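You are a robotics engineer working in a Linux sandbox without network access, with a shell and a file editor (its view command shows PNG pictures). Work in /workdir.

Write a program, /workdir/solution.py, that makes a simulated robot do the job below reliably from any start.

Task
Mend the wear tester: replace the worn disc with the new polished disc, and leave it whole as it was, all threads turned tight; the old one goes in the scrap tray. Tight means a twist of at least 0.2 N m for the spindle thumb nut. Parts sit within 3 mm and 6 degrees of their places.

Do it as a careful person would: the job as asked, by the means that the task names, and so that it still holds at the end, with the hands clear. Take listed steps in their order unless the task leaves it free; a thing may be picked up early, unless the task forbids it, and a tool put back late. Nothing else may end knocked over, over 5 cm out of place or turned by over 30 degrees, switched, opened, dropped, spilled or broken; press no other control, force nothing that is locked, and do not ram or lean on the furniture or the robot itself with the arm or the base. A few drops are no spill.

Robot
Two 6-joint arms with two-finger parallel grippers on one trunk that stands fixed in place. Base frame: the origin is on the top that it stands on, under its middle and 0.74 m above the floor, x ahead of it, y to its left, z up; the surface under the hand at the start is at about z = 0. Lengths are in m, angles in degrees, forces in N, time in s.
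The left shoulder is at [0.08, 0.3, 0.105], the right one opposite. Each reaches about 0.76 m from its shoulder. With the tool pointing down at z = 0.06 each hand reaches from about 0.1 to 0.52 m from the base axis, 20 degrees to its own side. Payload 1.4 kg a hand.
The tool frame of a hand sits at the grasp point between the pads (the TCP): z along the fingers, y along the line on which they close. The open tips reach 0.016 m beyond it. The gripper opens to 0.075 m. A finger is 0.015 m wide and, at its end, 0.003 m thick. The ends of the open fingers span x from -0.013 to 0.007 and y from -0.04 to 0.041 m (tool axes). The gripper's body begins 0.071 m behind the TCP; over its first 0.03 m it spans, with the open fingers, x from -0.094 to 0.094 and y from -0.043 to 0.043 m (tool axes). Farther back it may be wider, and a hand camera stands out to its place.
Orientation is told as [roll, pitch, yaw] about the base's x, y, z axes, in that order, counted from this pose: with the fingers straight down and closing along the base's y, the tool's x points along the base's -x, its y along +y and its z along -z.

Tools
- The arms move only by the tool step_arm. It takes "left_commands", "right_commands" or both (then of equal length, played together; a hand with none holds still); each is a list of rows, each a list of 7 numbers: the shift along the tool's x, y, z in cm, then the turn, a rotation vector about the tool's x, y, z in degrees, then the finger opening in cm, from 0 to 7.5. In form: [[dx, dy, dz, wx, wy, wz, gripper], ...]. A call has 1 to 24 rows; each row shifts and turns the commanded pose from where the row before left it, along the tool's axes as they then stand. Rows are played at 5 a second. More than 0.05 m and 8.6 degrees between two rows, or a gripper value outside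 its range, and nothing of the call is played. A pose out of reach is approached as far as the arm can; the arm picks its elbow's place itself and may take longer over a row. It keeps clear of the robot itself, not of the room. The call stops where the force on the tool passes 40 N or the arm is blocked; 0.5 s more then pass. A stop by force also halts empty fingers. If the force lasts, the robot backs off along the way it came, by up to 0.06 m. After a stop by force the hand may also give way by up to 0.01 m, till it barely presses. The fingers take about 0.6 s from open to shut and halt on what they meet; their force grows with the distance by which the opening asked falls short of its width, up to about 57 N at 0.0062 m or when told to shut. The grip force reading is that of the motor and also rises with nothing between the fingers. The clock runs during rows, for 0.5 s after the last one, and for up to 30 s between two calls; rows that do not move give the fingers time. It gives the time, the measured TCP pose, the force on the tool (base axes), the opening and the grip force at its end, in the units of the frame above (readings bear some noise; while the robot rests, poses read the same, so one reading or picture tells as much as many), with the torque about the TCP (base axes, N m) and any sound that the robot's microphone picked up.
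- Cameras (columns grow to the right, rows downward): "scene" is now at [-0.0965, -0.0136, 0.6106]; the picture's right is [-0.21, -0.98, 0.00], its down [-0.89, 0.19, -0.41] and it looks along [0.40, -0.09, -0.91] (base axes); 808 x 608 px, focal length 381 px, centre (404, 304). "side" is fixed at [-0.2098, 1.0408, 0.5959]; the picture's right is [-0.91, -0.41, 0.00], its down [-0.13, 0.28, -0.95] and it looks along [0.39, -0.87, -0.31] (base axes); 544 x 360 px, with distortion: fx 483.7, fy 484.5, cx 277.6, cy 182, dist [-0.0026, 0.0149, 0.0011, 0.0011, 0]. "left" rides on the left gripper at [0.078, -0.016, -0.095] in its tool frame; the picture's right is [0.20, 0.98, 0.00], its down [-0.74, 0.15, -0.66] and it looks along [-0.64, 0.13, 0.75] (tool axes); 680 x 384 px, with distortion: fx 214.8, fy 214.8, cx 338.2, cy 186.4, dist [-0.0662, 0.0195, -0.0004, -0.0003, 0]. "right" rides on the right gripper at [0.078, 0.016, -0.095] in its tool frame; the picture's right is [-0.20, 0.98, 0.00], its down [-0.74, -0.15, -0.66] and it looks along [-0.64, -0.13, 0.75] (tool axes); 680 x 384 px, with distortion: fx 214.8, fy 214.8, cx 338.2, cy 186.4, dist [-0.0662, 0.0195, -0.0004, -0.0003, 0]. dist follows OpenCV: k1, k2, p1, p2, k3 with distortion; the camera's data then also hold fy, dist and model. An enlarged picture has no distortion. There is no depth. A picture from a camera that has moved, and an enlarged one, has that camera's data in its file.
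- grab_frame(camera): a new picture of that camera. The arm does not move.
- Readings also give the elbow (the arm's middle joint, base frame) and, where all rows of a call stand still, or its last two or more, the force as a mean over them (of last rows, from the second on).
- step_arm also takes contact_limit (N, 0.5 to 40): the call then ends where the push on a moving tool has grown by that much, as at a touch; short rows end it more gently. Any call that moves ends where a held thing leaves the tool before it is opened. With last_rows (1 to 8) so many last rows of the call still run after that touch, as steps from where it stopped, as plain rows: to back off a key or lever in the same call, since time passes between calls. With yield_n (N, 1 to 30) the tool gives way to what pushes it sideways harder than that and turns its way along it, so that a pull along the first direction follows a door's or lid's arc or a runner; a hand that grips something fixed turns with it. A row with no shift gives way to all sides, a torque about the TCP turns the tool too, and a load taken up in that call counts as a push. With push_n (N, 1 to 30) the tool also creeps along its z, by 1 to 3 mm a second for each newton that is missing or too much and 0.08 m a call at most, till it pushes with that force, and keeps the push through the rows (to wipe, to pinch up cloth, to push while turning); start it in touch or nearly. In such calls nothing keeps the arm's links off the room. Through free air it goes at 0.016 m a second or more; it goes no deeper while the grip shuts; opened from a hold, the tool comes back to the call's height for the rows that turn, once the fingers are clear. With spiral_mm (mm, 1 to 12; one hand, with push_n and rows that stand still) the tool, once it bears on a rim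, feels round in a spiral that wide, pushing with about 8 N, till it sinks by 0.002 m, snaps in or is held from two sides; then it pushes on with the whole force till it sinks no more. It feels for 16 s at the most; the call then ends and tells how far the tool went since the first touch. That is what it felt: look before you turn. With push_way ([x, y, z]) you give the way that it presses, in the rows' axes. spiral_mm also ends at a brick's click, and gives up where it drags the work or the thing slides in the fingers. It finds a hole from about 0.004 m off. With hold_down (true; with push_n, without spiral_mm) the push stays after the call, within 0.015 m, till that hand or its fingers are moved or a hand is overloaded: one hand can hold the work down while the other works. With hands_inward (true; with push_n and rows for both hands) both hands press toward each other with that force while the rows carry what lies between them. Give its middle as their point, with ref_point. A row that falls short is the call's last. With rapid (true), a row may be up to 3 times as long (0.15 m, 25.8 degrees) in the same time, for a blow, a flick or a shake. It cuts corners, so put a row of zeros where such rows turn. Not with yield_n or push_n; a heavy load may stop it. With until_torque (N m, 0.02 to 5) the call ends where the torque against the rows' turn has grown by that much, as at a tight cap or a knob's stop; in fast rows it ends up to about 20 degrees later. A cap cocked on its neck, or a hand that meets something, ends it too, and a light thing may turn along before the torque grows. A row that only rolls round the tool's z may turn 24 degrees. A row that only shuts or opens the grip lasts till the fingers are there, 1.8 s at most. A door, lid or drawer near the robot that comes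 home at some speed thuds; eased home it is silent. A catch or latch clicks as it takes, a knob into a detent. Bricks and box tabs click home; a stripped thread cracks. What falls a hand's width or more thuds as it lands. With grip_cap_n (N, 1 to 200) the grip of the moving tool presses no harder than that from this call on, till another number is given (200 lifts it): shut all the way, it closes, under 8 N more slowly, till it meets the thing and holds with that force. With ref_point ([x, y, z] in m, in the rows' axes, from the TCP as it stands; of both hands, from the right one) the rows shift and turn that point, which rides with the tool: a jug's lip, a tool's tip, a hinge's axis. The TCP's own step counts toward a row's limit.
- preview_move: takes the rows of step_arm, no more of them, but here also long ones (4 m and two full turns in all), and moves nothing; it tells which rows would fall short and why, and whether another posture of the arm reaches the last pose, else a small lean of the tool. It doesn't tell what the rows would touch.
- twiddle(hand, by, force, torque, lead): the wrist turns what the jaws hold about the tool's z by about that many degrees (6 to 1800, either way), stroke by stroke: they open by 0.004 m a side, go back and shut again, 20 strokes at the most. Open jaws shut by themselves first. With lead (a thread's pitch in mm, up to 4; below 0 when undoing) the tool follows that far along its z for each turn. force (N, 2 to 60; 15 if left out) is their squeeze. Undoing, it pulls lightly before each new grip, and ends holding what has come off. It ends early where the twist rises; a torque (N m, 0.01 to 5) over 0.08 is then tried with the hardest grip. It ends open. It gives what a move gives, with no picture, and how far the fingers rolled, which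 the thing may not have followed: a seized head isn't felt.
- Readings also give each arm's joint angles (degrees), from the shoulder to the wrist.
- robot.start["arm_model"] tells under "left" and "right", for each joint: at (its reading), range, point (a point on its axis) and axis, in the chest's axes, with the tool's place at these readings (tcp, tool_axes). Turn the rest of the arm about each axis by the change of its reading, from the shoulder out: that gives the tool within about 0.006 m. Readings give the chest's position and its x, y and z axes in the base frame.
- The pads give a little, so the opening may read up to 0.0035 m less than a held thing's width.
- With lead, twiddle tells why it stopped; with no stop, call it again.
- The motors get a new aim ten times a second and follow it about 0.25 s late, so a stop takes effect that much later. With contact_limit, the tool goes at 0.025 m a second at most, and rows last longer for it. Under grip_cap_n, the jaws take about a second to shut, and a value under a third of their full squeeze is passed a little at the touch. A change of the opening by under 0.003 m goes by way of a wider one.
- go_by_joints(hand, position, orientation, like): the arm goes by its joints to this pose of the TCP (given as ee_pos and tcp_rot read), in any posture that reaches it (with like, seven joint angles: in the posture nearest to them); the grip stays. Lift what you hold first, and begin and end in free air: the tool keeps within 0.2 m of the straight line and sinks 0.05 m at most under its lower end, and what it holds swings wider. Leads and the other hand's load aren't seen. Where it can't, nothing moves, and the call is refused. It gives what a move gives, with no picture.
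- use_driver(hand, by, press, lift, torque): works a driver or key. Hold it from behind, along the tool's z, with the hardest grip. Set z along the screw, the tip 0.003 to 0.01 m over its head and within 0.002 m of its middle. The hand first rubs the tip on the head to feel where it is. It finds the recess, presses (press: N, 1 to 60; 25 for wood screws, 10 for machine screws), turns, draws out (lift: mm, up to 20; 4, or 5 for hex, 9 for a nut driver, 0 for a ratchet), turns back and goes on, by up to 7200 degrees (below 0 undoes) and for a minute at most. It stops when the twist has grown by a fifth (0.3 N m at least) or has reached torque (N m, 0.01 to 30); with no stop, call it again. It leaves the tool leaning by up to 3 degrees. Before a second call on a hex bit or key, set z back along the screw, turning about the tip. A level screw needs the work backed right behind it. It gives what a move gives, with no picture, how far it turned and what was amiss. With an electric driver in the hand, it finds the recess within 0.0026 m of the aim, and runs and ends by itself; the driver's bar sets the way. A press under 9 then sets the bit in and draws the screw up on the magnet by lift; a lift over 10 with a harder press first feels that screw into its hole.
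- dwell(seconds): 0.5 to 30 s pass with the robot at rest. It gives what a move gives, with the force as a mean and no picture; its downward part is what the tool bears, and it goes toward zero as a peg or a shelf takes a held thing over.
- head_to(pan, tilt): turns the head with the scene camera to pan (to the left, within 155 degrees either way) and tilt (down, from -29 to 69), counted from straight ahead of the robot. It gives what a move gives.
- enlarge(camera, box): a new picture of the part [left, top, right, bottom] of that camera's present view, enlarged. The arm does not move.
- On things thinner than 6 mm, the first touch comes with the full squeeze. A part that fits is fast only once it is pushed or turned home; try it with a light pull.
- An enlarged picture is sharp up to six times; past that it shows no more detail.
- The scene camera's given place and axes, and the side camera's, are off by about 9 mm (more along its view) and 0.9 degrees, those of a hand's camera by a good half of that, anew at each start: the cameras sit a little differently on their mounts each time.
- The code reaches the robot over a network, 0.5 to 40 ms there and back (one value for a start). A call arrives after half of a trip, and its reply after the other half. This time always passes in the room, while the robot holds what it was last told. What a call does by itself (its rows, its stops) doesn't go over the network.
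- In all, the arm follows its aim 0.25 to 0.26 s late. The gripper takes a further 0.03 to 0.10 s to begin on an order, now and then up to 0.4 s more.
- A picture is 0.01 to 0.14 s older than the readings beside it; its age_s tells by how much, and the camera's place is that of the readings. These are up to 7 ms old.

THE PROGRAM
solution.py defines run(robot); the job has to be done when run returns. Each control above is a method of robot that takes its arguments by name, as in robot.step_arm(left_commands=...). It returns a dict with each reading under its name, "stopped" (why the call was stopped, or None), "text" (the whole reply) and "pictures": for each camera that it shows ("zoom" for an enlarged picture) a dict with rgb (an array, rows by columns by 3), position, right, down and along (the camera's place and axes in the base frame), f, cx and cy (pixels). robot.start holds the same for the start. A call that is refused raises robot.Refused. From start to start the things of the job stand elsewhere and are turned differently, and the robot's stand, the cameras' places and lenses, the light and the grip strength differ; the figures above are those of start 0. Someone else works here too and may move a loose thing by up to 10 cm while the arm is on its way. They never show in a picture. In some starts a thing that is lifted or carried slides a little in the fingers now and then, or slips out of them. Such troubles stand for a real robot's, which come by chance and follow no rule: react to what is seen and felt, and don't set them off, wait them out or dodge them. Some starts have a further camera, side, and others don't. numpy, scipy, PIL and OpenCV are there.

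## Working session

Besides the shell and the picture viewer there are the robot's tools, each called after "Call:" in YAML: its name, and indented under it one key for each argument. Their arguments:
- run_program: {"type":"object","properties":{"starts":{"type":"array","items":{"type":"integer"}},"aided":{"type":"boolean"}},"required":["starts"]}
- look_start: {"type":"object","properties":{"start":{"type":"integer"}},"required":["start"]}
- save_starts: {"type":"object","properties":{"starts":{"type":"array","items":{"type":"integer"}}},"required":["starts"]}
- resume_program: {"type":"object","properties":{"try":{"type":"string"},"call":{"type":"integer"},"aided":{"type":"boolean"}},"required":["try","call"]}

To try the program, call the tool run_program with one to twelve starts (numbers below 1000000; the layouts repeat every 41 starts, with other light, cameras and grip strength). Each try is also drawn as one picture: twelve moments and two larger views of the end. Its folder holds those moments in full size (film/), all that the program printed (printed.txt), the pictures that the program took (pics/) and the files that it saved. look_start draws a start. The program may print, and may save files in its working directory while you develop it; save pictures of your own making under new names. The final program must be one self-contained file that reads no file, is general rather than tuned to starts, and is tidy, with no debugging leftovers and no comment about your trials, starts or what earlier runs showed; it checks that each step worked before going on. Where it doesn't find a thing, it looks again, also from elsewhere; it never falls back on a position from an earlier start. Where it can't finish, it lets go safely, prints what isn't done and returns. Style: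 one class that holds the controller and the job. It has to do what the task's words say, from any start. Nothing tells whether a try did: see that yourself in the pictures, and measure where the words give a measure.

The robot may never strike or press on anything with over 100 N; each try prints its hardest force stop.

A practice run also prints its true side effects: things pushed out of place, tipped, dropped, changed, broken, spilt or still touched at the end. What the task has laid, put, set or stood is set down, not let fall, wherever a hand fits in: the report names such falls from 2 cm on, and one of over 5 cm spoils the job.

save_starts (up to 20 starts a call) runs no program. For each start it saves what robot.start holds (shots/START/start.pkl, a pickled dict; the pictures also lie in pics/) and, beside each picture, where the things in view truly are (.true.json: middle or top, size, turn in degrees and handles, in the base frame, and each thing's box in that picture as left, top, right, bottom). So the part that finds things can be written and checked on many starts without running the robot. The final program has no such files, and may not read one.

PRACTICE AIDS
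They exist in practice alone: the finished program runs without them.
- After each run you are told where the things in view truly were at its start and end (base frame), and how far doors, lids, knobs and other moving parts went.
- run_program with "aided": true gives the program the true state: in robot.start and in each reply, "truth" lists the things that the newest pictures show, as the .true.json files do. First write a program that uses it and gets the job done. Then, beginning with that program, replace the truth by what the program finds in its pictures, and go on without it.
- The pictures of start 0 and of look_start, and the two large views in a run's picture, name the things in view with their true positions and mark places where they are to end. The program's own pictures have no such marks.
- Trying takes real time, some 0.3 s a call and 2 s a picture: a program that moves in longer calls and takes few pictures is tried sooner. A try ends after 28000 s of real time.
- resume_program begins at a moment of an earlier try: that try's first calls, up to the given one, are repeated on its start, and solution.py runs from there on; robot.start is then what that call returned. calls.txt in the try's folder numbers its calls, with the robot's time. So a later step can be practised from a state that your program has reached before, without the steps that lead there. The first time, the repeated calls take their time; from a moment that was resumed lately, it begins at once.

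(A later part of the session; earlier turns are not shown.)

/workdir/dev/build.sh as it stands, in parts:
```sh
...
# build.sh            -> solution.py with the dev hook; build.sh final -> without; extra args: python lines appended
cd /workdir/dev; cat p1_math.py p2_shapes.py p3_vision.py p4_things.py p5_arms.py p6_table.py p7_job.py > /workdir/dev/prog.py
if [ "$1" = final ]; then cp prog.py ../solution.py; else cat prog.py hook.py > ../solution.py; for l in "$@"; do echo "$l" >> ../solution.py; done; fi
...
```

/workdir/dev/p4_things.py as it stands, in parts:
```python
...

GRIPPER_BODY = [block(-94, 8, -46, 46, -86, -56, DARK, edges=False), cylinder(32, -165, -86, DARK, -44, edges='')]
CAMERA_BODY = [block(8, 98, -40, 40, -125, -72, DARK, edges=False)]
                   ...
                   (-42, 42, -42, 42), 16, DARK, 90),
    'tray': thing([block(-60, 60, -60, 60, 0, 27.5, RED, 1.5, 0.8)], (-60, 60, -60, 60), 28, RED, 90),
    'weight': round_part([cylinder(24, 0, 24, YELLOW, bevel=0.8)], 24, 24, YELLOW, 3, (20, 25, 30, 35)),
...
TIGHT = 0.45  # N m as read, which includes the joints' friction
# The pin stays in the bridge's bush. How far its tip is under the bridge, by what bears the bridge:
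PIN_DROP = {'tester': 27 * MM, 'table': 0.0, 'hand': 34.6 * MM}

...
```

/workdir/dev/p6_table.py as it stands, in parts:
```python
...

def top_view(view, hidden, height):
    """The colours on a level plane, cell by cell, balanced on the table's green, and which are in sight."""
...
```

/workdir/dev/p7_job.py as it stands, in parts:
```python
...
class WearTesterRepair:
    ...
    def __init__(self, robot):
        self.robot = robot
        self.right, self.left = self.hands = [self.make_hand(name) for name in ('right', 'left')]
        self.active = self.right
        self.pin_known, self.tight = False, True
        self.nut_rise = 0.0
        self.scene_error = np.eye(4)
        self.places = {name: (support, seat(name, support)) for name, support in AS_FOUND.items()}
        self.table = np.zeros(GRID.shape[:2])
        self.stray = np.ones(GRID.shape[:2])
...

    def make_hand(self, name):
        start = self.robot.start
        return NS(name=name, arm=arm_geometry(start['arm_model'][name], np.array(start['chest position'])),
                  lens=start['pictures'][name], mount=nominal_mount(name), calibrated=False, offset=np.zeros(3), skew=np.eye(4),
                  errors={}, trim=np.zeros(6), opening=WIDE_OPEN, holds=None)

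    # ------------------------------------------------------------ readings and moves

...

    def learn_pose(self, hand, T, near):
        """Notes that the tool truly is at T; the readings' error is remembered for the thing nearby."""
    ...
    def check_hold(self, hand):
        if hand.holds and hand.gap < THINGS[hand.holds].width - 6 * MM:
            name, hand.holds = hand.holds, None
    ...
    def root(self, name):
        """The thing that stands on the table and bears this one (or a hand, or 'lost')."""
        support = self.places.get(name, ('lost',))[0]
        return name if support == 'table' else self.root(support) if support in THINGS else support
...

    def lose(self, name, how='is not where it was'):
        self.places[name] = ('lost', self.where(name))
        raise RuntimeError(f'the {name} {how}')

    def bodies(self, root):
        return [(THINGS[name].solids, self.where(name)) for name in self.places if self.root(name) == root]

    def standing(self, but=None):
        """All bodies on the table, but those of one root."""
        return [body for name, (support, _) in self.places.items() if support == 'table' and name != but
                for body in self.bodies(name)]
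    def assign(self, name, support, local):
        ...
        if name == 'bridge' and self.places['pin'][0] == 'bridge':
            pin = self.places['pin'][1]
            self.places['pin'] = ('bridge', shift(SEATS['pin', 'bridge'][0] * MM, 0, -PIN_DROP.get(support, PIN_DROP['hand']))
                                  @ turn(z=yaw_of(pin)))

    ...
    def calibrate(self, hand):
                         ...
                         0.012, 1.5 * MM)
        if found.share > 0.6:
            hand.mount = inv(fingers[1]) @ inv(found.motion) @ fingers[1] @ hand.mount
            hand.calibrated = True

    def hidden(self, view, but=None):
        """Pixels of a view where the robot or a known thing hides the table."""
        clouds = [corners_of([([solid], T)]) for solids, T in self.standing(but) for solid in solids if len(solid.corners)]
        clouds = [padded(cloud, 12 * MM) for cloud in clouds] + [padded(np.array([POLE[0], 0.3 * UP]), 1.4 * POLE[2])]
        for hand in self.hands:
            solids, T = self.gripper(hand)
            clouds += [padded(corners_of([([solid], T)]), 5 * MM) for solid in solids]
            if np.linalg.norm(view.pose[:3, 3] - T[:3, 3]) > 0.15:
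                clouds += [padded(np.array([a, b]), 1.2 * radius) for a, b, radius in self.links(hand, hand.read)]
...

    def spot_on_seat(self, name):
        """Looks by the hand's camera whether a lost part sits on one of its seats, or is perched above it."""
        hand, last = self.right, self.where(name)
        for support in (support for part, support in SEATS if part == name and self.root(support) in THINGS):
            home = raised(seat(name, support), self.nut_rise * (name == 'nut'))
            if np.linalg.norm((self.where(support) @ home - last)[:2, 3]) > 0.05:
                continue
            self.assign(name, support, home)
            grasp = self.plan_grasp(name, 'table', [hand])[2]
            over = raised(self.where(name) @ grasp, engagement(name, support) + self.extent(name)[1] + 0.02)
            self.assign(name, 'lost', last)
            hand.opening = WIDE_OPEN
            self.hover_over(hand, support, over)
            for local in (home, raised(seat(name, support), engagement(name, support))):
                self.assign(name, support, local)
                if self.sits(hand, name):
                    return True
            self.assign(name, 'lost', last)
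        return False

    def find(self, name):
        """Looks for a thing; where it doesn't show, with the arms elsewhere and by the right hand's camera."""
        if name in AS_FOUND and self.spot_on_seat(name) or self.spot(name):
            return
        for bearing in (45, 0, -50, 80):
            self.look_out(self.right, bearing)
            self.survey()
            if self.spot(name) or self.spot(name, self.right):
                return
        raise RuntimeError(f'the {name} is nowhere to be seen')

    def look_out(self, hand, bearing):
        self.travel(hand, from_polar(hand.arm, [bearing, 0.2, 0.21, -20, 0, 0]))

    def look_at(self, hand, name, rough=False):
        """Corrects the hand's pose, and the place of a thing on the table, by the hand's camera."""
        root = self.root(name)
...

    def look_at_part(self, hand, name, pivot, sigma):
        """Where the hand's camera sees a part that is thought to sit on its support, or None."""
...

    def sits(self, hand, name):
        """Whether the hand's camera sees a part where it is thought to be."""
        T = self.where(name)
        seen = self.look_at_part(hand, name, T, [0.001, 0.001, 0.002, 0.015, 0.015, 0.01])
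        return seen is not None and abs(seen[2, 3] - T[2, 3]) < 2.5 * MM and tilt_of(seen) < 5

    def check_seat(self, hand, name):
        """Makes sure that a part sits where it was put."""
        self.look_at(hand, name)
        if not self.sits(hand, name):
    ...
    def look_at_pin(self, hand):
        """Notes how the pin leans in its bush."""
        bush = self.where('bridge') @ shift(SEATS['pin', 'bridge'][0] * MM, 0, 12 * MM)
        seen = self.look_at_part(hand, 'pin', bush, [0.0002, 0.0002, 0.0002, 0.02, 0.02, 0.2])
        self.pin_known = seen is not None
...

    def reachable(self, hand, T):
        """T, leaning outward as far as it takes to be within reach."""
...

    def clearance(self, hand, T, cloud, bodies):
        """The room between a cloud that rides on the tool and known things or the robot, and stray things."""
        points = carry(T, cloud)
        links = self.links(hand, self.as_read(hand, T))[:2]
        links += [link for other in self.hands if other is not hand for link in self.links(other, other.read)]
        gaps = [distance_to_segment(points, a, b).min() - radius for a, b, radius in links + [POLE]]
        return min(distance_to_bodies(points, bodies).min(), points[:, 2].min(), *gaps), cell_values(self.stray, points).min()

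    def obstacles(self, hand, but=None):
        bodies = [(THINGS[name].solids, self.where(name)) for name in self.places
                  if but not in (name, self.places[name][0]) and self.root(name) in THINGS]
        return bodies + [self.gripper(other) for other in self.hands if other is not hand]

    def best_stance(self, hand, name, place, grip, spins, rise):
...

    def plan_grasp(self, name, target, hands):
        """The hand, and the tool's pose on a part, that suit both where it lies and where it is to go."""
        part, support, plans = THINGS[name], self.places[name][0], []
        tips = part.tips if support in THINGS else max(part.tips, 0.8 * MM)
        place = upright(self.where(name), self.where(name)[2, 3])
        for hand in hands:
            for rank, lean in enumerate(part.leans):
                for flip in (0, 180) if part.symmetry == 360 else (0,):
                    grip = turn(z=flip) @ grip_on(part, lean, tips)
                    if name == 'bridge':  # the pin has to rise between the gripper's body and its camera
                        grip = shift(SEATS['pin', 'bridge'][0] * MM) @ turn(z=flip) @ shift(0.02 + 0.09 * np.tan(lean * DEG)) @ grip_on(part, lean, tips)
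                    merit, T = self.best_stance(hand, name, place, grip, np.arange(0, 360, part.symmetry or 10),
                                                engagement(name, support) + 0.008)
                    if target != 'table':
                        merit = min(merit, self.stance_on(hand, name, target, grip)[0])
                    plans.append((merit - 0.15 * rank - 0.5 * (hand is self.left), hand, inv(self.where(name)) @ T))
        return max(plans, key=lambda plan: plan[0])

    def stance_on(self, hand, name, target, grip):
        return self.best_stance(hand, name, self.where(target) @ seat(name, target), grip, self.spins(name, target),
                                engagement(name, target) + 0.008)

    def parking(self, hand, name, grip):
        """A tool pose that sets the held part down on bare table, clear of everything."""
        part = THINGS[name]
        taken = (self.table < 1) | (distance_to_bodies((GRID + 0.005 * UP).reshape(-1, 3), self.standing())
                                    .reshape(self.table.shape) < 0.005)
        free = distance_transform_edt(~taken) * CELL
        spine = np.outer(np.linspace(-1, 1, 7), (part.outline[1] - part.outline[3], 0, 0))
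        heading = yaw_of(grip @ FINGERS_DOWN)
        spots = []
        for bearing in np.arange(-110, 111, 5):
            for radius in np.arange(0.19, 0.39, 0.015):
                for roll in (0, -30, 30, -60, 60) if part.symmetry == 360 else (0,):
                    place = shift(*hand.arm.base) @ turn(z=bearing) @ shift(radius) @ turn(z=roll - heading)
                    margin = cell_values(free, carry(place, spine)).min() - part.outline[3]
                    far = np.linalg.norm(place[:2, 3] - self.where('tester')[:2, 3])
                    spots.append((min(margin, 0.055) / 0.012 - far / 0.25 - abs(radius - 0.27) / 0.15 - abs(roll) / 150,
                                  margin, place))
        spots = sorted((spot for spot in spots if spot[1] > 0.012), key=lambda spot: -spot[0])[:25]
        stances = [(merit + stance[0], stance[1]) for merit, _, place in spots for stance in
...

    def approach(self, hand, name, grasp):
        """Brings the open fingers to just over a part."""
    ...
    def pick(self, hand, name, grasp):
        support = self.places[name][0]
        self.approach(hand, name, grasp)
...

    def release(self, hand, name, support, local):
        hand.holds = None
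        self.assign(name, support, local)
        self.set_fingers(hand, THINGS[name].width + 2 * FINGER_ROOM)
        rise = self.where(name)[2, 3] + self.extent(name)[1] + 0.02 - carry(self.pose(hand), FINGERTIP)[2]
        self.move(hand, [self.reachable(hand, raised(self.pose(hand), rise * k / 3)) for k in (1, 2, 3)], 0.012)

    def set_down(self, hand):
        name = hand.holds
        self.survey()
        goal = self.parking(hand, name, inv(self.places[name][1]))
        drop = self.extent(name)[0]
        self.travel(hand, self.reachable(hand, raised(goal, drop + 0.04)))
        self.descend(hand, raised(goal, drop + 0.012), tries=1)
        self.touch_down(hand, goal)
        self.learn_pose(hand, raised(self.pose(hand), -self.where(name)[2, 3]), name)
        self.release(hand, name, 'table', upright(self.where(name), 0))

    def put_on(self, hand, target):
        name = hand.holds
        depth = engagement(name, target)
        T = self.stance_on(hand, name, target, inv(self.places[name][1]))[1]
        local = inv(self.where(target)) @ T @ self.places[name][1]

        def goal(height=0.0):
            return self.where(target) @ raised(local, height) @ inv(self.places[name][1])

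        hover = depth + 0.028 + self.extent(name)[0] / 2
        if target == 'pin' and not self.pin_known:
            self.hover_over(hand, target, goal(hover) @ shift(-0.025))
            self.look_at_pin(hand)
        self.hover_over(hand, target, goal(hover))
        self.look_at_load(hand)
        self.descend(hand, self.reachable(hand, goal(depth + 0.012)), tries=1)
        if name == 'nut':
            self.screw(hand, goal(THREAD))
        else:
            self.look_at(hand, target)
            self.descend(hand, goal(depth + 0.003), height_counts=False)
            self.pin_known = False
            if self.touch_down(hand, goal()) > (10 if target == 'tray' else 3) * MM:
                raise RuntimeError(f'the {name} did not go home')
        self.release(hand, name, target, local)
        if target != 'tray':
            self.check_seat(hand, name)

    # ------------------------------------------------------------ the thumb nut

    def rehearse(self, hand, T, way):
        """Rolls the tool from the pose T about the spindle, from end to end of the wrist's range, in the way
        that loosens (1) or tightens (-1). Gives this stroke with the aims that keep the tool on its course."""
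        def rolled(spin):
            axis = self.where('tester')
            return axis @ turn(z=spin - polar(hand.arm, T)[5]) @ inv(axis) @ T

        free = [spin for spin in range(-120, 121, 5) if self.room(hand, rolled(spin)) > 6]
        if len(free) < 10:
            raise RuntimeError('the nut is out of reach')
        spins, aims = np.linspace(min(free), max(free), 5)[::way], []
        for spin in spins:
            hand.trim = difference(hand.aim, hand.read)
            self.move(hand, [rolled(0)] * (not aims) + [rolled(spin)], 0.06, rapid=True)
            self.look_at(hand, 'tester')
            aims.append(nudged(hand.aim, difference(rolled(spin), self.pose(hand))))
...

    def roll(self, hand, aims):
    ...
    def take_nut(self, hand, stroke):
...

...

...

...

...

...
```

View /workdir/dev/m.png

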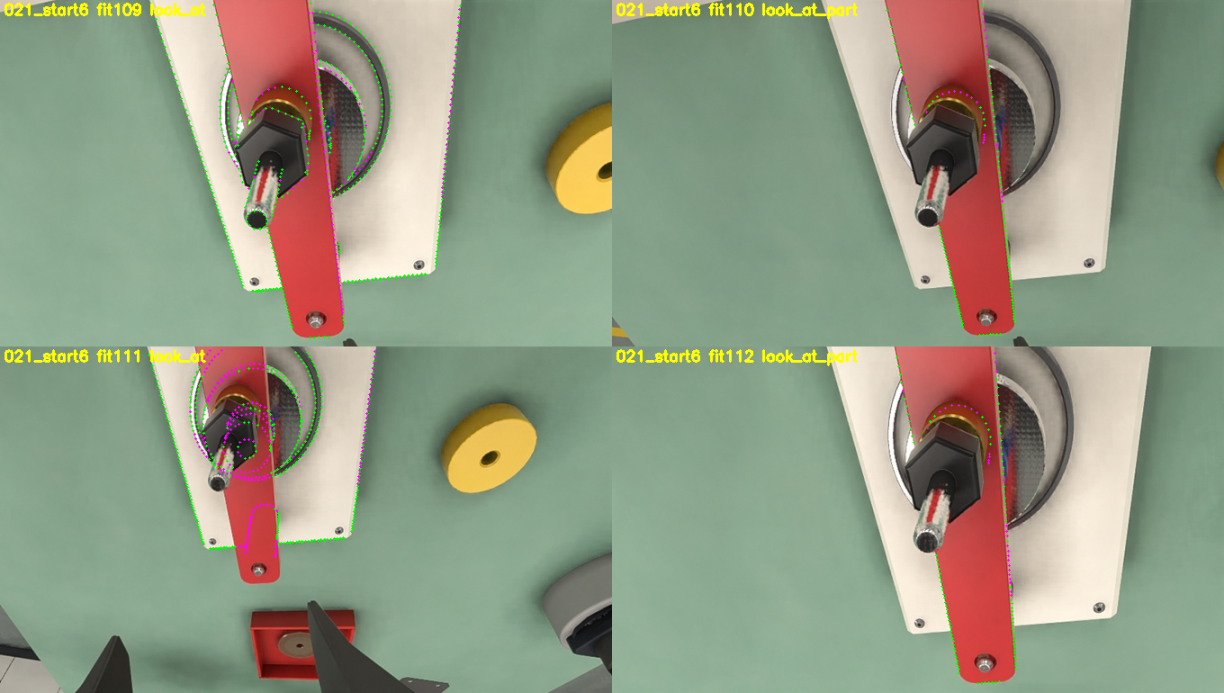

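```bash
cd /workdir/dev; mkdir -p bak; cp p*_*.py hook.py bak/; cat > /tmp/e.py <<'E'
import sys; sys.path.insert(0,'/workdir/dev')
from ed import Ed
Ed('p2_shapes.py').rep("outline_only=bevel > 0)\n\n\n\n","outline_only=bevel > 0)\n\n\n").rep("block(-94, 8, -46, 46, -86, -56, DARK","block(-94, 8, -46, 46, -100, -67, DARK").rep("cylinder(32, -165, -86, DARK","cylinder(32, -165, -100, DARK")
Ed('p3_vision.py').rep("starts = [gain @ s for s in likely_shifts(view, edges, reach, 3)] or starts","starts += [gain @ s for s in likely_shifts(view, edges, reach, 3) if np.abs(s).max() > 2]")
e=Ed('p4_things.py')
e.rep('''    'tray': thing([block(-60, 60, -60, 60, 0, 27.5, RED, 1.5, 0.8)], (-60, 60, -60, 60), 28, RED, 90),''',
'''    'tray': thing([block(-59, 59, -59, 59, 0, 4, RED, edges=False)]
                  + [block(*wall, 0, 27.5, RED, 0.5, 0.8) for a, b in ((-60, -54), (54, 60))
                     for wall in ((a, b, -60, 60), (-60, 60, a, b))], (-60, 60, -60, 60), 28, RED, 90),''')
e.rep('''# The pin stays in''','''LEVELS = np.array([0, 4, 44, 58, 66, 105]) * MM  # of the faces on which a dropped part can come to rest
MOST_LEAN = 38  # beyond this the gripper's body meets the table
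# The pin stays in''')
e.s+='''

def middle(part, T):
    return carry(T, part.height / 2 * UP)


def lowest(solids, T):
    return corners_of([(solids, T)])[:, 2].min()


def flipped(part, T):
    return T @ shift(z=part.height) @ turn(x=180)


def tipped(T, pivot, angle):
    """T turned about a point so that its z axis leans further from the vertical by this angle."""
    hinge = unit(np.cross(UP, T[:3, 2]) + 1e-9 * T[:3, 1])
    return shift(*pivot) @ turn(*angle * hinge) @ shift(*-pivot) @ T


def settled(part, T):
    """The pose near T in which a thing stands or lies on a level face, if there is one."""
    if tilt_of(T) > 90 and part is not THINGS['nut'] and not part.symmetry:
        T = flipped(part, T)
    off = wrap(tilt_of(T), 90)
    if abs(off) < 10:
        T = tipped(T, middle(part, T), -off)
    low = T[2, 3] if tilt_of(T) < 1 else lowest(part.solids, T)
    drop = min(low - LEVELS, key=abs)
    return raised(T, -drop) if abs(drop) < 10 * MM else T


def lies(part):
    """The ways in which a round part may lie, as poses about its middle."""
    ways = [turn()] + [turn(z=yaw) @ turn(y=25) for yaw in range(0, 360, 90)]
    ways += [turn(z=yaw) @ turn(y=90) for yaw in range(0, 180, 30)]
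    ways = [way @ shift(z=-part.height / 2) for way in ways]
    return ways + [flipped(part, way) for way in ways if part is THINGS['nut']]


def grips_around(part, T):
    """Tool poses that take a round part lying anyhow, across it or end to end, each with the width gripped."""
    waist = T @ shift(z=(9.6 * MM if part is THINGS['nut'] else part.height / 2))
    closings = [((waist @ turn(z=spin))[:3, 1], part.width) for spin in range(0, 360, 15)]
    closings += [(sign * T[:3, 2], part.height) for sign in (1, -1)]
    for y, width in closings:
        if abs(y[2]) < 0.45:
            straight = shift(*waist[:3, 3])
            z = unit(y * y[2] - UP)
            straight[:3, :3] = np.transpose([np.cross(y, z), y, z])
            for lean in np.linspace(-MOST_LEAN, MOST_LEAN, 9):
                tool = straight @ turn(y=lean) @ shift(z=-7 * MM)
                tips = min(lowest([solid], tool) for solid in finger_solids(width)[::2])
                yield raised(tool, max(lowest(part.solids, T) + MM - tips, 0)), width


def resting_grip(part, held):
    """How to set down a part that has the pose held in the tool frame: upright if the tool can lean that far,
    else on its side. Gives the tool's pose over the spot, and the part's tilt then."""
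    if held[2, 2] > 0 and part is not THINGS['nut'] and not part.symmetry:
        held = flipped(part, held)
    tool = inv(held)
    over = 180 - tilt_of(tool)
    tilt = next(over - lean for rest in (0, 90, 180) for lean in [np.clip(over - rest, -MOST_LEAN, MOST_LEAN)]
                if abs(over - lean - rest) < 18)
    if tilt < 1:
        return tool, 0.0
    tool = tipped(tool, np.zeros(3), tilt)
    return shift(*-middle(part, tool @ held)[:2], -lowest(part.solids, tool @ held)) @ tool, tilt
'''
e.w()
e=Ed('p6_table.py')
e.s+='''

def sightings(view, earlier, hidden, thing, near):
    """Pixels where something of this thing's size and colour shows, the likeliest first. It has to be absent
    from the earlier pictures or, with none, to differ from the table."""
    def soft(rgb):
        return np.log(cv2.GaussianBlur(rgb, (0, 0), 1.0) + 20)

    colours = view.rgb * white_balance(view, hidden)
    novelty = 1 - likeness(colours, GREEN)
    if earlier:
        changes = [soft(view.rgb) - soft(rgb) for rgb in earlier]
        novelty = np.min([np.linalg.norm(d - 0.7 * d.mean(-1, keepdims=True), axis=-1) for d in changes], 0) / 0.2
    shiny = np.isnan(thing.solids[0].colour[0])
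    score = np.minimum(novelty, 1) * (hidden == 0) * (0.1 + shiny + likeness(colours, thing.colour))
    radius = view.f[0] * thing.width / 2 / np.linalg.norm(near - view.pose[:3, 3])
    score = cv2.GaussianBlur(score.astype(np.float32), (0, 0), 0.6 * radius)
    peaks = np.argwhere((score == maximum_filter(score, int(2 * radius))) & (score > 0.2 * score.max()))
    far = np.linalg.norm((back_project(view, peaks[:, ::-1], 0.02) - near)[:, :2], axis=1)
    return peaks[np.argsort(-score[tuple(peaks.T)] / (1 + (far / 0.25) ** 2)), ::-1].astype(float)
'''
e.w()
e.fn('top_view','''
def in_sight(view, hidden, height):
    """For each cell of a level plane, its pixel and whether the view shows it."""
    pixels = project(view, GRID + height * UP)
    ahead = (GRID - view.pose[:3, 3]) @ view.pose[:3, 2] > 0.05
    return pixels, ahead & in_picture(view, pixels) & (sample(hidden, pixels) == 0)


def white_balance(view, hidden):
    """The gains that give the table its own green."""
    pixels, seen = in_sight(view, hidden, 0.0)
    near = seen & (np.abs(GRID[..., 0] - 0.2) < 0.2) & (np.abs(GRID[..., 1] + 0.1) < 0.4)
    return GREEN / np.median(sample(view.rgb, pixels)[near], axis=0) if near.any() else np.ones(3)


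def top_view(view, hidden, height):
    """The colours on a level plane, cell by cell, and which cells are in sight."""
    pixels, seen = in_sight(view, hidden, height)
    return sample(view.rgb, pixels) * white_balance(view, hidden), seen
''')

e=Ed('p7_job.py')
e.rep('''        self.nut_rise = 0.0
''','''        self.nut_rise, self.misses = 0.0, 0
        self.first_pictures = []
''')
e.swap('make_hand','''
    def make_hand(self, name):
        start = self.robot.start
        return NS(name=name, arm=arm_geometry(start['arm_model'][name], np.array(start['chest position'])),
                  lens=start['pictures'][name], mount=nominal_mount(name), offset=np.zeros(3), skew=np.eye(4),
                  errors={}, trim=np.zeros(6), opening=WIDE_OPEN, holds=None, width=0.0)
''')
e.swap('learn_pose','''
    def learn_pose(self, hand, T):
        """Notes that the tool truly is at T, and remembers the readings' error hereabouts."""
        plane = turn(z=polar(hand.arm, hand.read)[0])
        hand.offset = T[:3, 3] - hand.read[:3, 3]
        hand.skew = at(inv(plane) @ T @ inv(hand.read) @ plane, 0)
        hand.errors = {xy: error for xy, error in hand.errors.items() if np.linalg.norm(T[:2, 3] - xy) > 0.08}
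        hand.errors[tuple(T[:2, 3])] = hand.offset, hand.skew

    def expect_error(self, hand, T):
        """Takes on the readings' error that was seen nearest to T."""
        if hand.errors:
            hand.offset, hand.skew = hand.errors[min(hand.errors, key=lambda xy: np.linalg.norm(T[:2, 3] - xy))]
''')
e.swap('grip','''
    def grip(self, hand, name, width):
        self.set_fingers(hand, 0.0)
        hand.width = width
        if abs(hand.gap - width + 0.5 * MM) > 4 * MM:
            self.lose(name)
''')
e.rep("hand.gap < THINGS[hand.holds].width - 6 * MM","hand.gap < hand.width / 2")
e.rep("self.grip(hand, 'nut')","self.grip(hand, 'nut', THINGS['nut'].width)")
e.swap('lose','''
    def lose(self, name, how='is not where it was'):
        self.places[name] = ('lost', self.where(name))
        raise RuntimeError(f'the {name} {how}')

    def astray(self, name):
        """Whether a thing lies about otherwise than upright on the table."""
        support, T = self.places[name]
        return support == 'table' and (tilt_of(T) > 1 or T[2, 3] > 10 * MM)
''')
e.rep('''        if found.share > 0.6:
            hand.mount = inv(fingers[1]) @ inv(found.motion) @ fingers[1] @ hand.mount
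            hand.calibrated = True
''','''        if found.share > 0.6:
            hand.mount = inv(fingers[1]) @ inv(found.motion) @ fingers[1] @ hand.mount

    def introduce(self, hand):
        """Before a hand's first work: ties its readings to the scene by a look at the tester from afar."""
        if not hand.errors:
            self.set_fingers(hand, WIDE_OPEN)
            self.calibrate(hand)
            self.look_out(hand, polar(hand.arm, self.where('tester'))[0])
            if not any(self.look_at(hand, 'tester', search) for search in (0.03, 0.06, 0.1)):
                self.lose('tester')
''')
e.swap('hidden','''
    def hidden(self, view, bodies, margin=12 * MM):
        """Pixels of a view that the robot or these bodies cover."""
        clouds = [padded(carry(T, solid.corners), margin) for solids, T in bodies for solid in solids]
        clouds += [padded(np.array([POLE[0], 0.3 * UP]), 1.4 * POLE[2])]
        for hand in self.hands:
            solids, T = self.gripper(hand)
            clouds += [padded(carry(T, solid.corners), 5 * MM) for solid in solids]
            if np.linalg.norm(view.pose[:3, 3] - T[:3, 3]) > 0.15:
                clouds += [padded(np.array([a, b]), 1.2 * radius) for a, b, radius in self.links(hand, hand.read)]
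                clouds += [corners_of([(CAMERA_BODY, T)] + self.bodies(hand.name))]
        return outline_mask(view, clouds)
''')
e.swap('survey','''
    def survey(self):
        """Notes where the table is bare and where things other than the job's stand; gives the picture."""
        view = self.scene_view()
        colours, seen = top_view(view, self.hidden(view, self.standing()), 0.0)
        bare = cv2.medianBlur(likeness(colours, GREEN).astype(np.float32), 3) > 0.3
        self.table[seen] = np.where(bare, 1, -1)[seen]
        self.map_strays()
        self.overview = NS(**{**vars(view), 'rgb': None})
        return view.rgb
''')
e.swap('spot','''
    def enter(self, name, T):
        """Notes a thing that was found; the table that it hides no longer counts as taken by a stray."""
        self.assign(name, 'table', T)
        covered = outline_mask(self.overview, [padded(corners_of(self.bodies(name)), 12 * MM)])
        self.table[(sample(covered, project(self.overview, GRID)) > 0) & (self.table < 0)] = 0
        self.map_strays()

    def view_by(self, hand, points=None):
        """A picture by a hand's camera, or the scene's if there is no hand, enlarged on these points."""
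        if hand:
            return self.hand_view(hand, points)
        return self.scene_view(None if points is None else zoom_box(self.overview, points))

    def spot(self, name, hand=None):
        """Looks for a thing that stands upright anywhere on the table."""
        wide, last = self.view_by(hand), self.places[name]
        others = self.standing() + [self.gripper(each) for each in self.hands]
        hidden = self.hidden(wide, self.standing())
        self.assign(name, 'table', np.eye(4))
        shape = self.bodies(name)
        self.places[name] = last

        def fit_at(view, T, sigma, search):
            found = self.fit(view, [(solids, T @ local) for solids, local in shape] + [TABLE], others, T, sigma, search)
            return found, found.motion @ T

        guesses = [fit_at(wide, T, [0.02, 0.02, 0.008, 0.01, 0.01, 0.12], 0.02)
                   for T in likely_places(wide, hidden, THINGS[name], 4)]
        guesses = [(found.merit, T) for found, T in guesses if abs(found.d[2]) < 0.035]
        if not guesses:
            return False
        T = max(guesses, key=lambda guess: guess[0])[1]
        view = self.view_by(hand, padded(carry(T, corners_of(shape)), 0.025))
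        found, T = fit_at(view, T, [0.01] * 3 + [0.02, 0.02, 0.05], 0.01)
        if found.share < 0.55 or found.count < 25:
            return False
        if name == 'tester' and not hand and not self.right.errors:
            self.scene_error = upright(T, 0) @ inv(T) @ self.scene_error
        else:
            T = at(T, back_project(view, project(view, T[:3, 3]), 0.0)[0])
        self.enter(name, upright(T, 0))
        return True

    def identify(self, name, view, guesses, sigma, search):
        """How a round part lies, by the best fit from these guesses, or None."""
        part = THINGS[name]
        others = self.standing(name) + [self.gripper(hand) for hand in self.hands] + [TABLE]
        fits = [(self.fit(view, [(part.solids, T)], others, shift(*middle(part, T)), sigma, search, 1.5 * MM), T)
                for T in guesses]
        fits = [(found.merit, found.motion @ T) for found, T in fits if found.share > 0.5 and found.count > 20]
        return max(fits, key=lambda fit: fit[0])[1] if fits else None

    def resting_poses(self, name, view, pixel):
        """The poses in which a round part that shows at this pixel is borne by the table or a thing."""
        part, ground = THINGS[name], self.standing() + [TABLE]
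        for way in lies(part):
            for level in LEVELS:
                centre = back_project(view, pixel, level - lowest(part.solids, way))[0]
                foot = np.r_[centre[:2], level]
                below, above = distance_to_bodies(np.array([foot - MM * UP, foot + 3 * MM * UP]), ground)
                if below < 5 * MM and abs(above - 3 * MM) < 1.5 * MM:
                    yield shift(*centre) @ way

    def search(self, name, hand=None):
        """Looks for a round part that may lie anyhow and anywhere, and makes sure of it from close by."""
        part, wide, last = THINGS[name], self.view_by(hand), self.places[name]
        known = [(THINGS[other].solids, self.where(other)) for other in AS_FOUND if self.root(other) in THINGS]
        hidden = self.hidden(wide, self.standing() if hand and name.endswith('disc') else known, 2 * MM)
        for pixel in sightings(wide, [] if hand else self.first_pictures, hidden, part, last[1][:3, 3])[:4]:
            guesses = list(self.resting_poses(name, wide, pixel))
            if not guesses or min(np.linalg.norm(guesses[0][:3, 3] - each.arm.base) for each in self.hands) > 0.6:
                continue
            view = self.view_by(hand, padded(guesses[0][None, :3, 3], part.width / 2 + 0.03))
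            T = self.identify(name, view, guesses, [0.008, 0.008, 0.002, 0.15, 0.15, 0.25], 0.014)
            if T is not None:
                self.enter(name, settled(part, T))
                if self.examine(name):
                    return True
                self.places[name] = last
                if hand:
                    break
        return False

    def examine(self, name):
        """Takes a close look at how a loose round part lies; tells whether it is there."""
        part, centre = THINGS[name], middle(THINGS[name], self.where(name))
        hand = self.right if np.linalg.norm(centre - self.right.arm.base) < 0.5 else self.left
        self.make_way(hand)
        bearing, radius, height = polar(hand.arm, shift(*centre))[:3]
        posts = [self.reachable(hand, from_polar(hand.arm, [bearing, max(radius, 0.17), height + rise, 0, 0, 0]))
                 for rise in np.arange(0.07, 0.2, 0.02)]
        hand.opening = WIDE_OPEN
        self.hover(hand, next((T for T in posts if self.clearance(hand, T, hand_cloud(WIDE_OPEN), self.obstacles(hand))[0]
                               > 0.02), posts[-1]))
        self.look_beside(hand, name, 0.028)
        guesses = [self.where(name)] + [shift(*centre) @ way for way in lies(part)]
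        view = self.hand_view(hand, padded(centre[None], part.width / 2 + 0.025))
        T = self.identify(name, view, guesses, [0.01, 0.01, 0.004, 0.15, 0.15, 0.25], 0.022)
        if T is not None:
            self.enter(name, settled(part, T))
            self.learn_pose(hand, raised(self.pose(hand), (middle(part, self.where(name)) - middle(part, T))[2]))
        return T is not None
''')
e.swap('spot_on_seat','''
    def spot_on_seat(self, name):
        """Looks by a hand's camera whether a lost part sits on one of its seats, or is perched above it."""
        last = self.where(name)
        for support in (support for part, support in SEATS if part == name and self.root(support) in THINGS):
            hand = self.left if support == 'tray' else self.right
            home = raised(seat(name, support), self.nut_rise * (name == 'nut'))
            if np.linalg.norm((self.where(support) @ home - last)[:2, 3]) > 0.05:
                continue
            self.make_way(hand)
            self.assign(name, support, home)
            grasp = self.plan_grasp(name, 'table', [hand]).grasp
            over = raised(self.where(name) @ grasp, engagement(name, support) + self.extent(name)[1] + 0.02)
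            self.assign(name, 'lost', last)
            hand.opening = WIDE_OPEN
            self.hover_over(hand, support, over)
            for local in (home, raised(seat(name, support), engagement(name, support))):
                self.assign(name, support, local)
                if self.sits(hand, name):
                    return True
            self.assign(name, 'lost', last)
        return False
''')
e.swap('find','''
    def find(self, name):
        """Looks for a thing; where it doesn't show, with the arms elsewhere and by the right hand's camera."""
        if name in AS_FOUND and self.spot_on_seat(name):
            return
        look = self.spot if THINGS[name].symmetry else self.search
        if look(name):
            return
        if self.right.errors:
            self.make_way(self.right)
        for bearing in (-45, 45, 0, 80):
            self.look_out(self.right, bearing)
            if look(name) or look(name, self.right):
                return
        raise RuntimeError(f'the {name} is nowhere to be seen')
''')
e.swap('look_out','''
    def look_out(self, hand, bearing):
        self.hover(hand, from_polar(hand.arm, [bearing, 0.2, 0.21, -20, 0, 0]))
''')
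e.swap('look_at','''
    def look_beside(self, hand, name, search):
        """For a part that lies loose on the tester: corrects the hand's pose by the tester."""
        if self.places[name][0] == 'table' and lowest(THINGS[name].solids, self.where(name)) > 0.03:
            self.look_at(hand, 'tester', search)

    def look_at(self, hand, name, search=0.006):
        """Corrects the hand's pose, and the place of a thing on the table, by the hand's camera.
        The thing may be off by search."""
        self.look_beside(hand, name, search)
        root = self.root(name)
        bodies, T, thing = self.bodies(root), self.where(root), THINGS[root]
        view = self.hand_view(hand, padded(corners_of(bodies), search + 0.002))
        others = self.standing(root) + [self.gripper(hand)] + self.bodies(hand.name)
        if search < 0.01:
            sigma = [0.003, 0.003, 0.002, 0.012, 0.012, 0.02]
        else:
            sigma = [0.01, 0.01, 0.004, 0.02, 0.02, 0.06] if thing.width else [search / 3] * 3 + [0.05] * 3
        if self.astray(root):
            sigma[3:] = 0.05, 0.05, 0.08
        found = self.fit(view, bodies + [TABLE], others, at(turn(z=yaw_of(T)), middle(thing, T) + thing.height / 2 * UP),
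                         sigma, search, 1.2 * MM if thing.width else 2.5 * MM)
        if found.share < 0.5 or found.count < 25:
            return False
        seen = found.motion @ T
        if root != 'tester':
            T = settled(thing, seen) if self.astray(root) else upright(seen, T[2, 3])
            self.places[root] = ('table', T)
        self.learn_pose(hand, T @ inv(seen) @ self.pose(hand))
        return True
''')
e.swap('look_at_part','''
    def look_at_part(self, hand, name, pivot, sigma, search):
        """Where the hand's camera sees a part that is thought to sit on its support, or None."""
        T = self.where(name)
        bodies = [(THINGS[name].solids, T)]
        view = self.hand_view(hand, padded(corners_of(bodies), search + 0.006))
        others = [body for body in self.standing() if body[0] is not THINGS[name].solids]
        found = self.fit(view, bodies, others + [self.gripper(hand), TABLE], pivot, sigma, search, 1.2 * MM)
        return found.motion @ T if found.share > 0.4 and found.count > 20 else None
''')
e.swap('sits','''
    def sits(self, hand, name):
        """Whether the hand's camera sees a part where it is thought to be."""
        T = self.where(name)
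        if self.places[name][0] == 'tray':
            return self.look_at_part(hand, name, T, [0.015, 0.015, 0.002, 0.02, 0.02, 0.01], 0.03) is not None
        seen = self.look_at_part(hand, name, T, [0.0007, 0.0007, 0.001, 0.01, 0.01, 0.005], 0.0)
        return seen is not None and abs(seen[2, 3] - T[2, 3]) < 3 * MM and tilt_of(seen) < 5
''')
e.rep("[0.0002, 0.0002, 0.0002, 0.02, 0.02, 0.2])","[0.0002, 0.0002, 0.0002, 0.02, 0.02, 0.2], 0.005)")
e.swap('reachable','''
    def reachable(self, hand, T, room=3.5):
        """T, leaning outward as far as it takes to be within reach."""
        q = polar(hand.arm, T)
        choices = (from_polar(hand.arm, q - (0, 0, 0, lean, 0, 0)) for lean in np.arange(0, 45, 1.5))
        return next((choice for choice in choices if self.room(hand, choice) > room), T)
''')
e.swap('clearance','''
    def clearance(self, hand, T, cloud, bodies):
        """The room that the forearm and a cloud on the tool have to known things and the robot, and to strays."""
        points, own = carry(T, cloud), self.links(hand, self.as_read(hand, T))
        other = self.left if hand is self.right else self.right
        others = [(a, b, radius + 0.025) for a, b, radius in self.links(other, other.read)] + [POLE]
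        forearm = np.linspace(*own[2][:2], 6) + hand.offset
        gaps = [distance_to_segment(points, a, b).min() - radius for a, b, radius in own[:2] + others]
        gaps += [distance_to_segment(forearm, a, b).min() - radius - own[2][2] for a, b, radius in others]
        distances = distance_to_bodies(np.vstack([forearm, points]), bodies)
        gaps += [distances[:6].min() - own[2][2], distances[6:].min(), points[:, 2].min()]
        return min(gaps), cell_values(self.stray, points).min()
''')
e.swap('plan_grasp','''
    def plan_grasp(self, name, target, hands):
        """The hand, and the tool's pose on a part, that suit both where it lies and where it is to go."""
        part, support, plans = THINGS[name], self.places[name][0], []
        tips = part.tips if support in THINGS else max(part.tips, 0.8 * MM)
        place = upright(self.where(name), self.where(name)[2, 3])
        for hand in hands:
            for rank, lean in enumerate(part.leans):
                for flip in (0, 180) if name == 'bridge' else (0,):
                    grip = grip_on(part, lean, tips)
                    if name == 'bridge':  # the pin has to rise between the gripper's body and its camera
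                        grip = shift(BUSH) @ turn(z=flip) @ shift(0.02 + 0.09 * np.tan(lean * DEG)) @ grip
                    merit, T = self.best_stance(hand, name, place, grip, np.arange(0, 360, part.symmetry or 10),
                                                engagement(name, support) + 0.008)
                    if target != 'table':
                        merit = min(merit, self.stance_on(hand, name, target, grip)[0])
                    plans.append(NS(merit=merit - 0.15 * rank + 2 * (hand is hands[0]), hand=hand, width=part.width,
                                    grasp=inv(self.where(name)) @ T, way=UP, opening=part.width + 2 * FINGER_ROOM))
        return max(plans, key=lambda plan: plan.merit)

    def plan_rescue(self, name):
        """A grasp on a round part that lies awkwardly; best one by which it can be stood upright."""
        part, T = THINGS[name], self.where(name)
        own = carry(T, surface_points(part.solids, 8 * MM))
        best = NS(merit=-np.inf)
        for hand in self.hands:
            bodies = self.obstacles(hand, name)
            for tool, width in grips_around(part, T):
                way = -tool[:3, 2]
                path = [shift(*way * back) @ tool for back in (0.0, 0.02, 0.04, 0.06)]
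                room = min(self.room(hand, pose) for pose in path)
                tilt = resting_grip(part, inv(tool) @ T)[1]
                merit = (0.3 * min(room, 10) - 2 * (hand is self.left) - abs(wrap(tilt, 90)) / 10 - 5 * round(tilt / 90)
                         - (polar(hand.arm, tool)[5] / 100) ** 2 + way[2])
                if room < 1 or merit + 7 < best.merit:
                    continue
                opening = min(width + 2 * FINGER_ROOM, WIDE_OPEN)
                gaps = [self.clearance(hand, raised(pose, 4 * MM), hand_cloud(opening), bodies) for pose in path]
                known, stray = np.min(gaps, 0)
                scrape = min(distance_to_bodies(own + way * back, bodies).min() for back in (0.01, 0.02, 0.04))
                merit += min(known, 4 * MM) / MM + min(scrape, 0) / MM + 3 * min(stray, 0.02) / 0.02 - 10 * (known < MM)
                if merit > best.merit:
                    best = NS(merit=merit, hand=hand, grasp=inv(T) @ tool, width=width, way=way, opening=opening)
        if best.merit < -25:
            raise RuntimeError(f'the {name} is out of reach')
        return best
''')
e.swap('parking','''
    def parking(self, hand, name, grip, steep):
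        """A tool pose that sets the held part down on bare table, clear of everything, handy for the right arm."""
        part, base = THINGS[name], self.right.arm.base
        under = distance_to_bodies((GRID + 0.003 * UP).reshape(-1, 3), self.standing()).reshape(self.table.shape)
        free = distance_transform_edt((self.table > 0) & (under > 0.005)) * CELL
        spine = np.outer(np.linspace(-1, 1, 7), (part.outline[1] - part.outline[3], 0, 0))
        heading = yaw_of(grip @ FINGERS_DOWN)
        spots = []
        for bearing in np.arange(-110, 111, 5):
            for radius in np.arange(0.19, 0.39, 0.015):
                for roll in (0, -30, 30, -60, 60) if part.symmetry == 360 else (0,):
                    place = shift(*base) @ turn(z=bearing) @ shift(radius) @ turn(z=roll - heading)
                    margin = cell_values(free, carry(place, spine)).min() - part.outline[3]
                    far = np.linalg.norm(place[:2, 3] - self.where('tester')[:2, 3])
                    if margin > 0.012 and np.linalg.norm(place[:3, 3] - hand.arm.base) < 0.5:
                        merit = min(margin, 0.055) / 0.012 - far / 0.25 - abs(radius - 0.27) / 0.15 - abs(roll) / 150
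                        spots.append((merit, place))
        spins = [0] if part.symmetry else range(0, 360, 30) if steep or hand is self.left else (0, -30, 30)
        stances = [(merit + stance[0], stance[1]) for merit, place in sorted(spots, key=lambda spot: -spot[0])[:40]
                   for stance in [self.best_stance(hand, name, place, grip, spins, 0.03)]]
        if not stances:
            raise RuntimeError(f'there is no free place for the {name}')
        return max(stances, key=lambda stance: stance[0])[1]
''')
e.swap('hover_over','''
    def hover(self, hand, goal):
        self.expect_error(hand, goal)
        self.travel(hand, self.reachable(hand, goal))

    def hover_over(self, hand, name, goal):
        """Brings the tool to a pose over a thing and makes sure that the thing is there."""
        self.hover(hand, goal)
        if not self.look_at(hand, name, 0.028):
            self.lose(self.root(name))
''')
e.swap('approach','''
    def approach(self, name, plan):
        """Brings the open fingers to just short of a part."""
        hand = plan.hand

        def goal(back):
            return shift(*plan.way * back) @ self.where(name) @ plan.grasp

        tips = carry(goal(0), FINGERTIP)
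        above = ((corners_of([(THINGS[name].solids, self.where(name))]) - tips) @ plan.way).max()
        top = above + self.extent(name)[1] - THINGS[name].height
        threaded = (name, self.places[name][0]) == ('nut', 'tester')
        hand.opening = NUT_OPENING if threaded else min(plan.opening, WIDE_OPEN)
        self.hover_over(hand, name, goal(top + 0.025))
        self.descend(hand, self.reachable(hand, goal(min(above + 0.006, 0.022))), tries=1)
''')
e.swap('pick','''
    def pick(self, name, plan):
        hand, support = plan.hand, self.places[name][0]
        threaded = (name, support) == ('nut', 'tester')
        self.approach(name, plan)
        free = not threaded or self.nut_rise >= THREAD
        if free:
            self.look_at(hand, name)
            self.descend(hand, self.where(name) @ plan.grasp, 1.2 * MM)
            self.grip(hand, name, plan.width)
            held = centred(inv(self.pose(hand)) @ self.where(name), THINGS[name], plan.width)
        if threaded and not (free and self.comes_up(hand, self.nut_level())):
            self.unscrew(hand, self.where(name) @ plan.grasp)
            held = inv(plan.grasp)
        self.assign(name, hand.name, held)
        hand.holds = name
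        clear = shift(*plan.way * max(engagement(name, support) + 0.008, 0.03 * (plan.way[2] < 1))) @ self.pose(hand)
        self.move(hand, [clear, self.reachable(hand, shift(*plan.way * (0.018 + self.extent(name)[0])) @ clear)], 6 * MM)
        self.look_at_load(hand)
''')
e.swap('release','''
    def release(self, hand, name, support, local):
        hand.holds = None
        self.assign(name, support, local)
        self.set_fingers(hand, hand.width + 2 * FINGER_ROOM)
        top = corners_of([(THINGS[name].solids, self.where(name))])[:, 2].max() + self.extent(name)[1] - THINGS[name].height
        rise = top + 0.02 - carry(self.pose(hand), FINGERTIP)[2]
        self.move(hand, [self.reachable(hand, raised(self.pose(hand), rise * k / 3)) for k in (1, 2, 3)], 0.012)
''')
e.swap('set_down','''
    def set_down(self, hand):
        name, part = hand.holds, THINGS[hand.holds]
        self.survey()
        grip, tilt = resting_grip(part, self.places[name][1])
        goal = self.parking(hand, name, grip, tilt_of(grip) < 152)
        drop = self.extent(name)[0]
        self.hover(hand, raised(goal, drop + 0.04))
        self.descend(hand, raised(goal, drop + 0.012), tries=1)
        sunk = min(lowest(finger_solids(hand.gap), goal), 0)
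        high = self.touch_down(hand, raised(goal, -sunk))
        if high > 0.02:
            raise RuntimeError(f'the {name} met something on its way down')
        self.learn_pose(hand, raised(self.pose(hand), -high))
        T = self.where(name)
        T = tipped(T, middle(part, T), -wrap(tilt_of(T), 90))
        self.release(hand, name, 'table', settled(part, raised(T, -lowest(part.solids, T))))
        if not (self.examine(name) if tilt else self.look_at(hand, name, 0.012)):
            self.lose(name)
''')
e.swap('put_on','''
    def put_on(self, hand, target):
        name = hand.holds
        depth = engagement(name, target)
        T = self.stance_on(hand, name, target, inv(self.places[name][1]))[1]
        local = inv(self.where(target)) @ T @ self.places[name][1]
        aside = carry(turn(z=137 * self.misses), [1.2 * MM * (self.misses > 1), 0, 0])

        def goal(height=0.0):
            return self.where(target) @ shift(*aside + height * UP) @ local @ inv(self.places[name][1])

        hover = depth + 0.028 + self.extent(name)[0] / 2
        if target == 'pin' and not self.pin_known:
            self.hover_over(hand, target, goal(hover) @ shift(-0.025))
            self.look_at_pin(hand)
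        self.hover_over(hand, target, goal(hover))
        self.look_at_load(hand)
        self.descend(hand, self.reachable(hand, goal(depth + 0.012)), tries=1)
        self.misses += 1
        if name == 'nut':
            self.screw(hand, goal(THREAD))
        else:
            self.look_at(hand, target)
            self.descend(hand, goal(depth + 0.003), height_counts=False)
            self.pin_known = False
            if self.touch_down(hand, goal()) > (10 if target == 'tray' else 3) * MM:
                raise RuntimeError(f'the {name} did not go home')
        self.misses = 0
        self.release(hand, name, target, local)
        self.check_seat(hand, name)
''')
e.swap('rehearse','''
    def rehearse(self, hand, T, way):
        """Rolls the tool from the pose T about the spindle, from end to end of the wrist's range, in the way
        that loosens (1) or tightens (-1). Gives this stroke with the aims that keep the tool on its course."""
        def rolled(spin):
            axis = self.where('tester')
            return self.reachable(hand, axis @ turn(z=spin - polar(hand.arm, T)[5]) @ inv(axis) @ T, 5.5)

        free = [spin for spin in range(-120, 121, 5) if self.room(hand, rolled(spin)) > 5.5]
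        if len(free) < 10:
            raise RuntimeError('the nut is out of reach')
        spins, aims = np.linspace(min(free), max(free), 5)[::way], []
        for spin in spins:
            hand.trim = difference(hand.aim, hand.read)
            self.move(hand, [rolled(0)] * (not aims) + [rolled(spin)], 0.06, rapid=True)
            self.look_at(hand, 'tester')
            aims.append(nudged(hand.aim, difference(rolled(spin), self.pose(hand))))
        return NS(first=rolled(spins[0]), angle=spins[-1] - spins[0], aims=aims)
''')
e.rep('''        stroke = self.rehearse(hand, T, 1)
''','''        self.set_fingers(hand, NUT_OPENING)
        stroke = self.rehearse(hand, T, 1)
''')
e.rep('''raised(stroke.first, -15 * MM)], 3 * MM)
        self.follow(hand, [raised(aim, -14 * MM)''','''raised(stroke.first, -18 * MM)], 3 * MM)
        self.follow(hand, [raised(aim, -16 * MM)''')
e.swap('is_at','''
    def is_at(self, name, target):
        support, local = self.places[name]
        if support != target or target == 'table':
            return support == target and not self.astray(name)
        return self.tight if name == 'nut' else (local - seat(name, target))[2, 3] < 3 * MM
''')
e.swap('transfer','''
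    def transfer(self, name, target):
        """Brings a part from wherever it is now to the target; one that lies awkwardly is first stood on the table."""
        for _ in range(6):
            if self.is_at(name, target):
                return
            hand = next((hand for hand in self.hands if hand.holds == name), None)
            if hand is None:
                plan = self.plan_grasp(name, target, [self.left, self.right] if target == 'tray' else [self.right])
                if self.astray(name) or (plan.merit < -5 and self.places[name][0] == 'table' and name != 'bridge'):
                    plan = self.plan_rescue(name)
                hand = plan.hand
                self.make_way(hand)
                if name == 'nut' and self.places[name][0] == target and self.nut_rise < THREAD:
                    self.retighten(plan)
                    continue
                self.pick(name, plan)
            if target != 'table' and self.can_fit(hand, target):
                self.put_on(hand, target)
            else:
                self.set_down(hand)
        raise RuntimeError(f'the {name} cannot be taken in the right way')

    def can_fit(self, hand, target):
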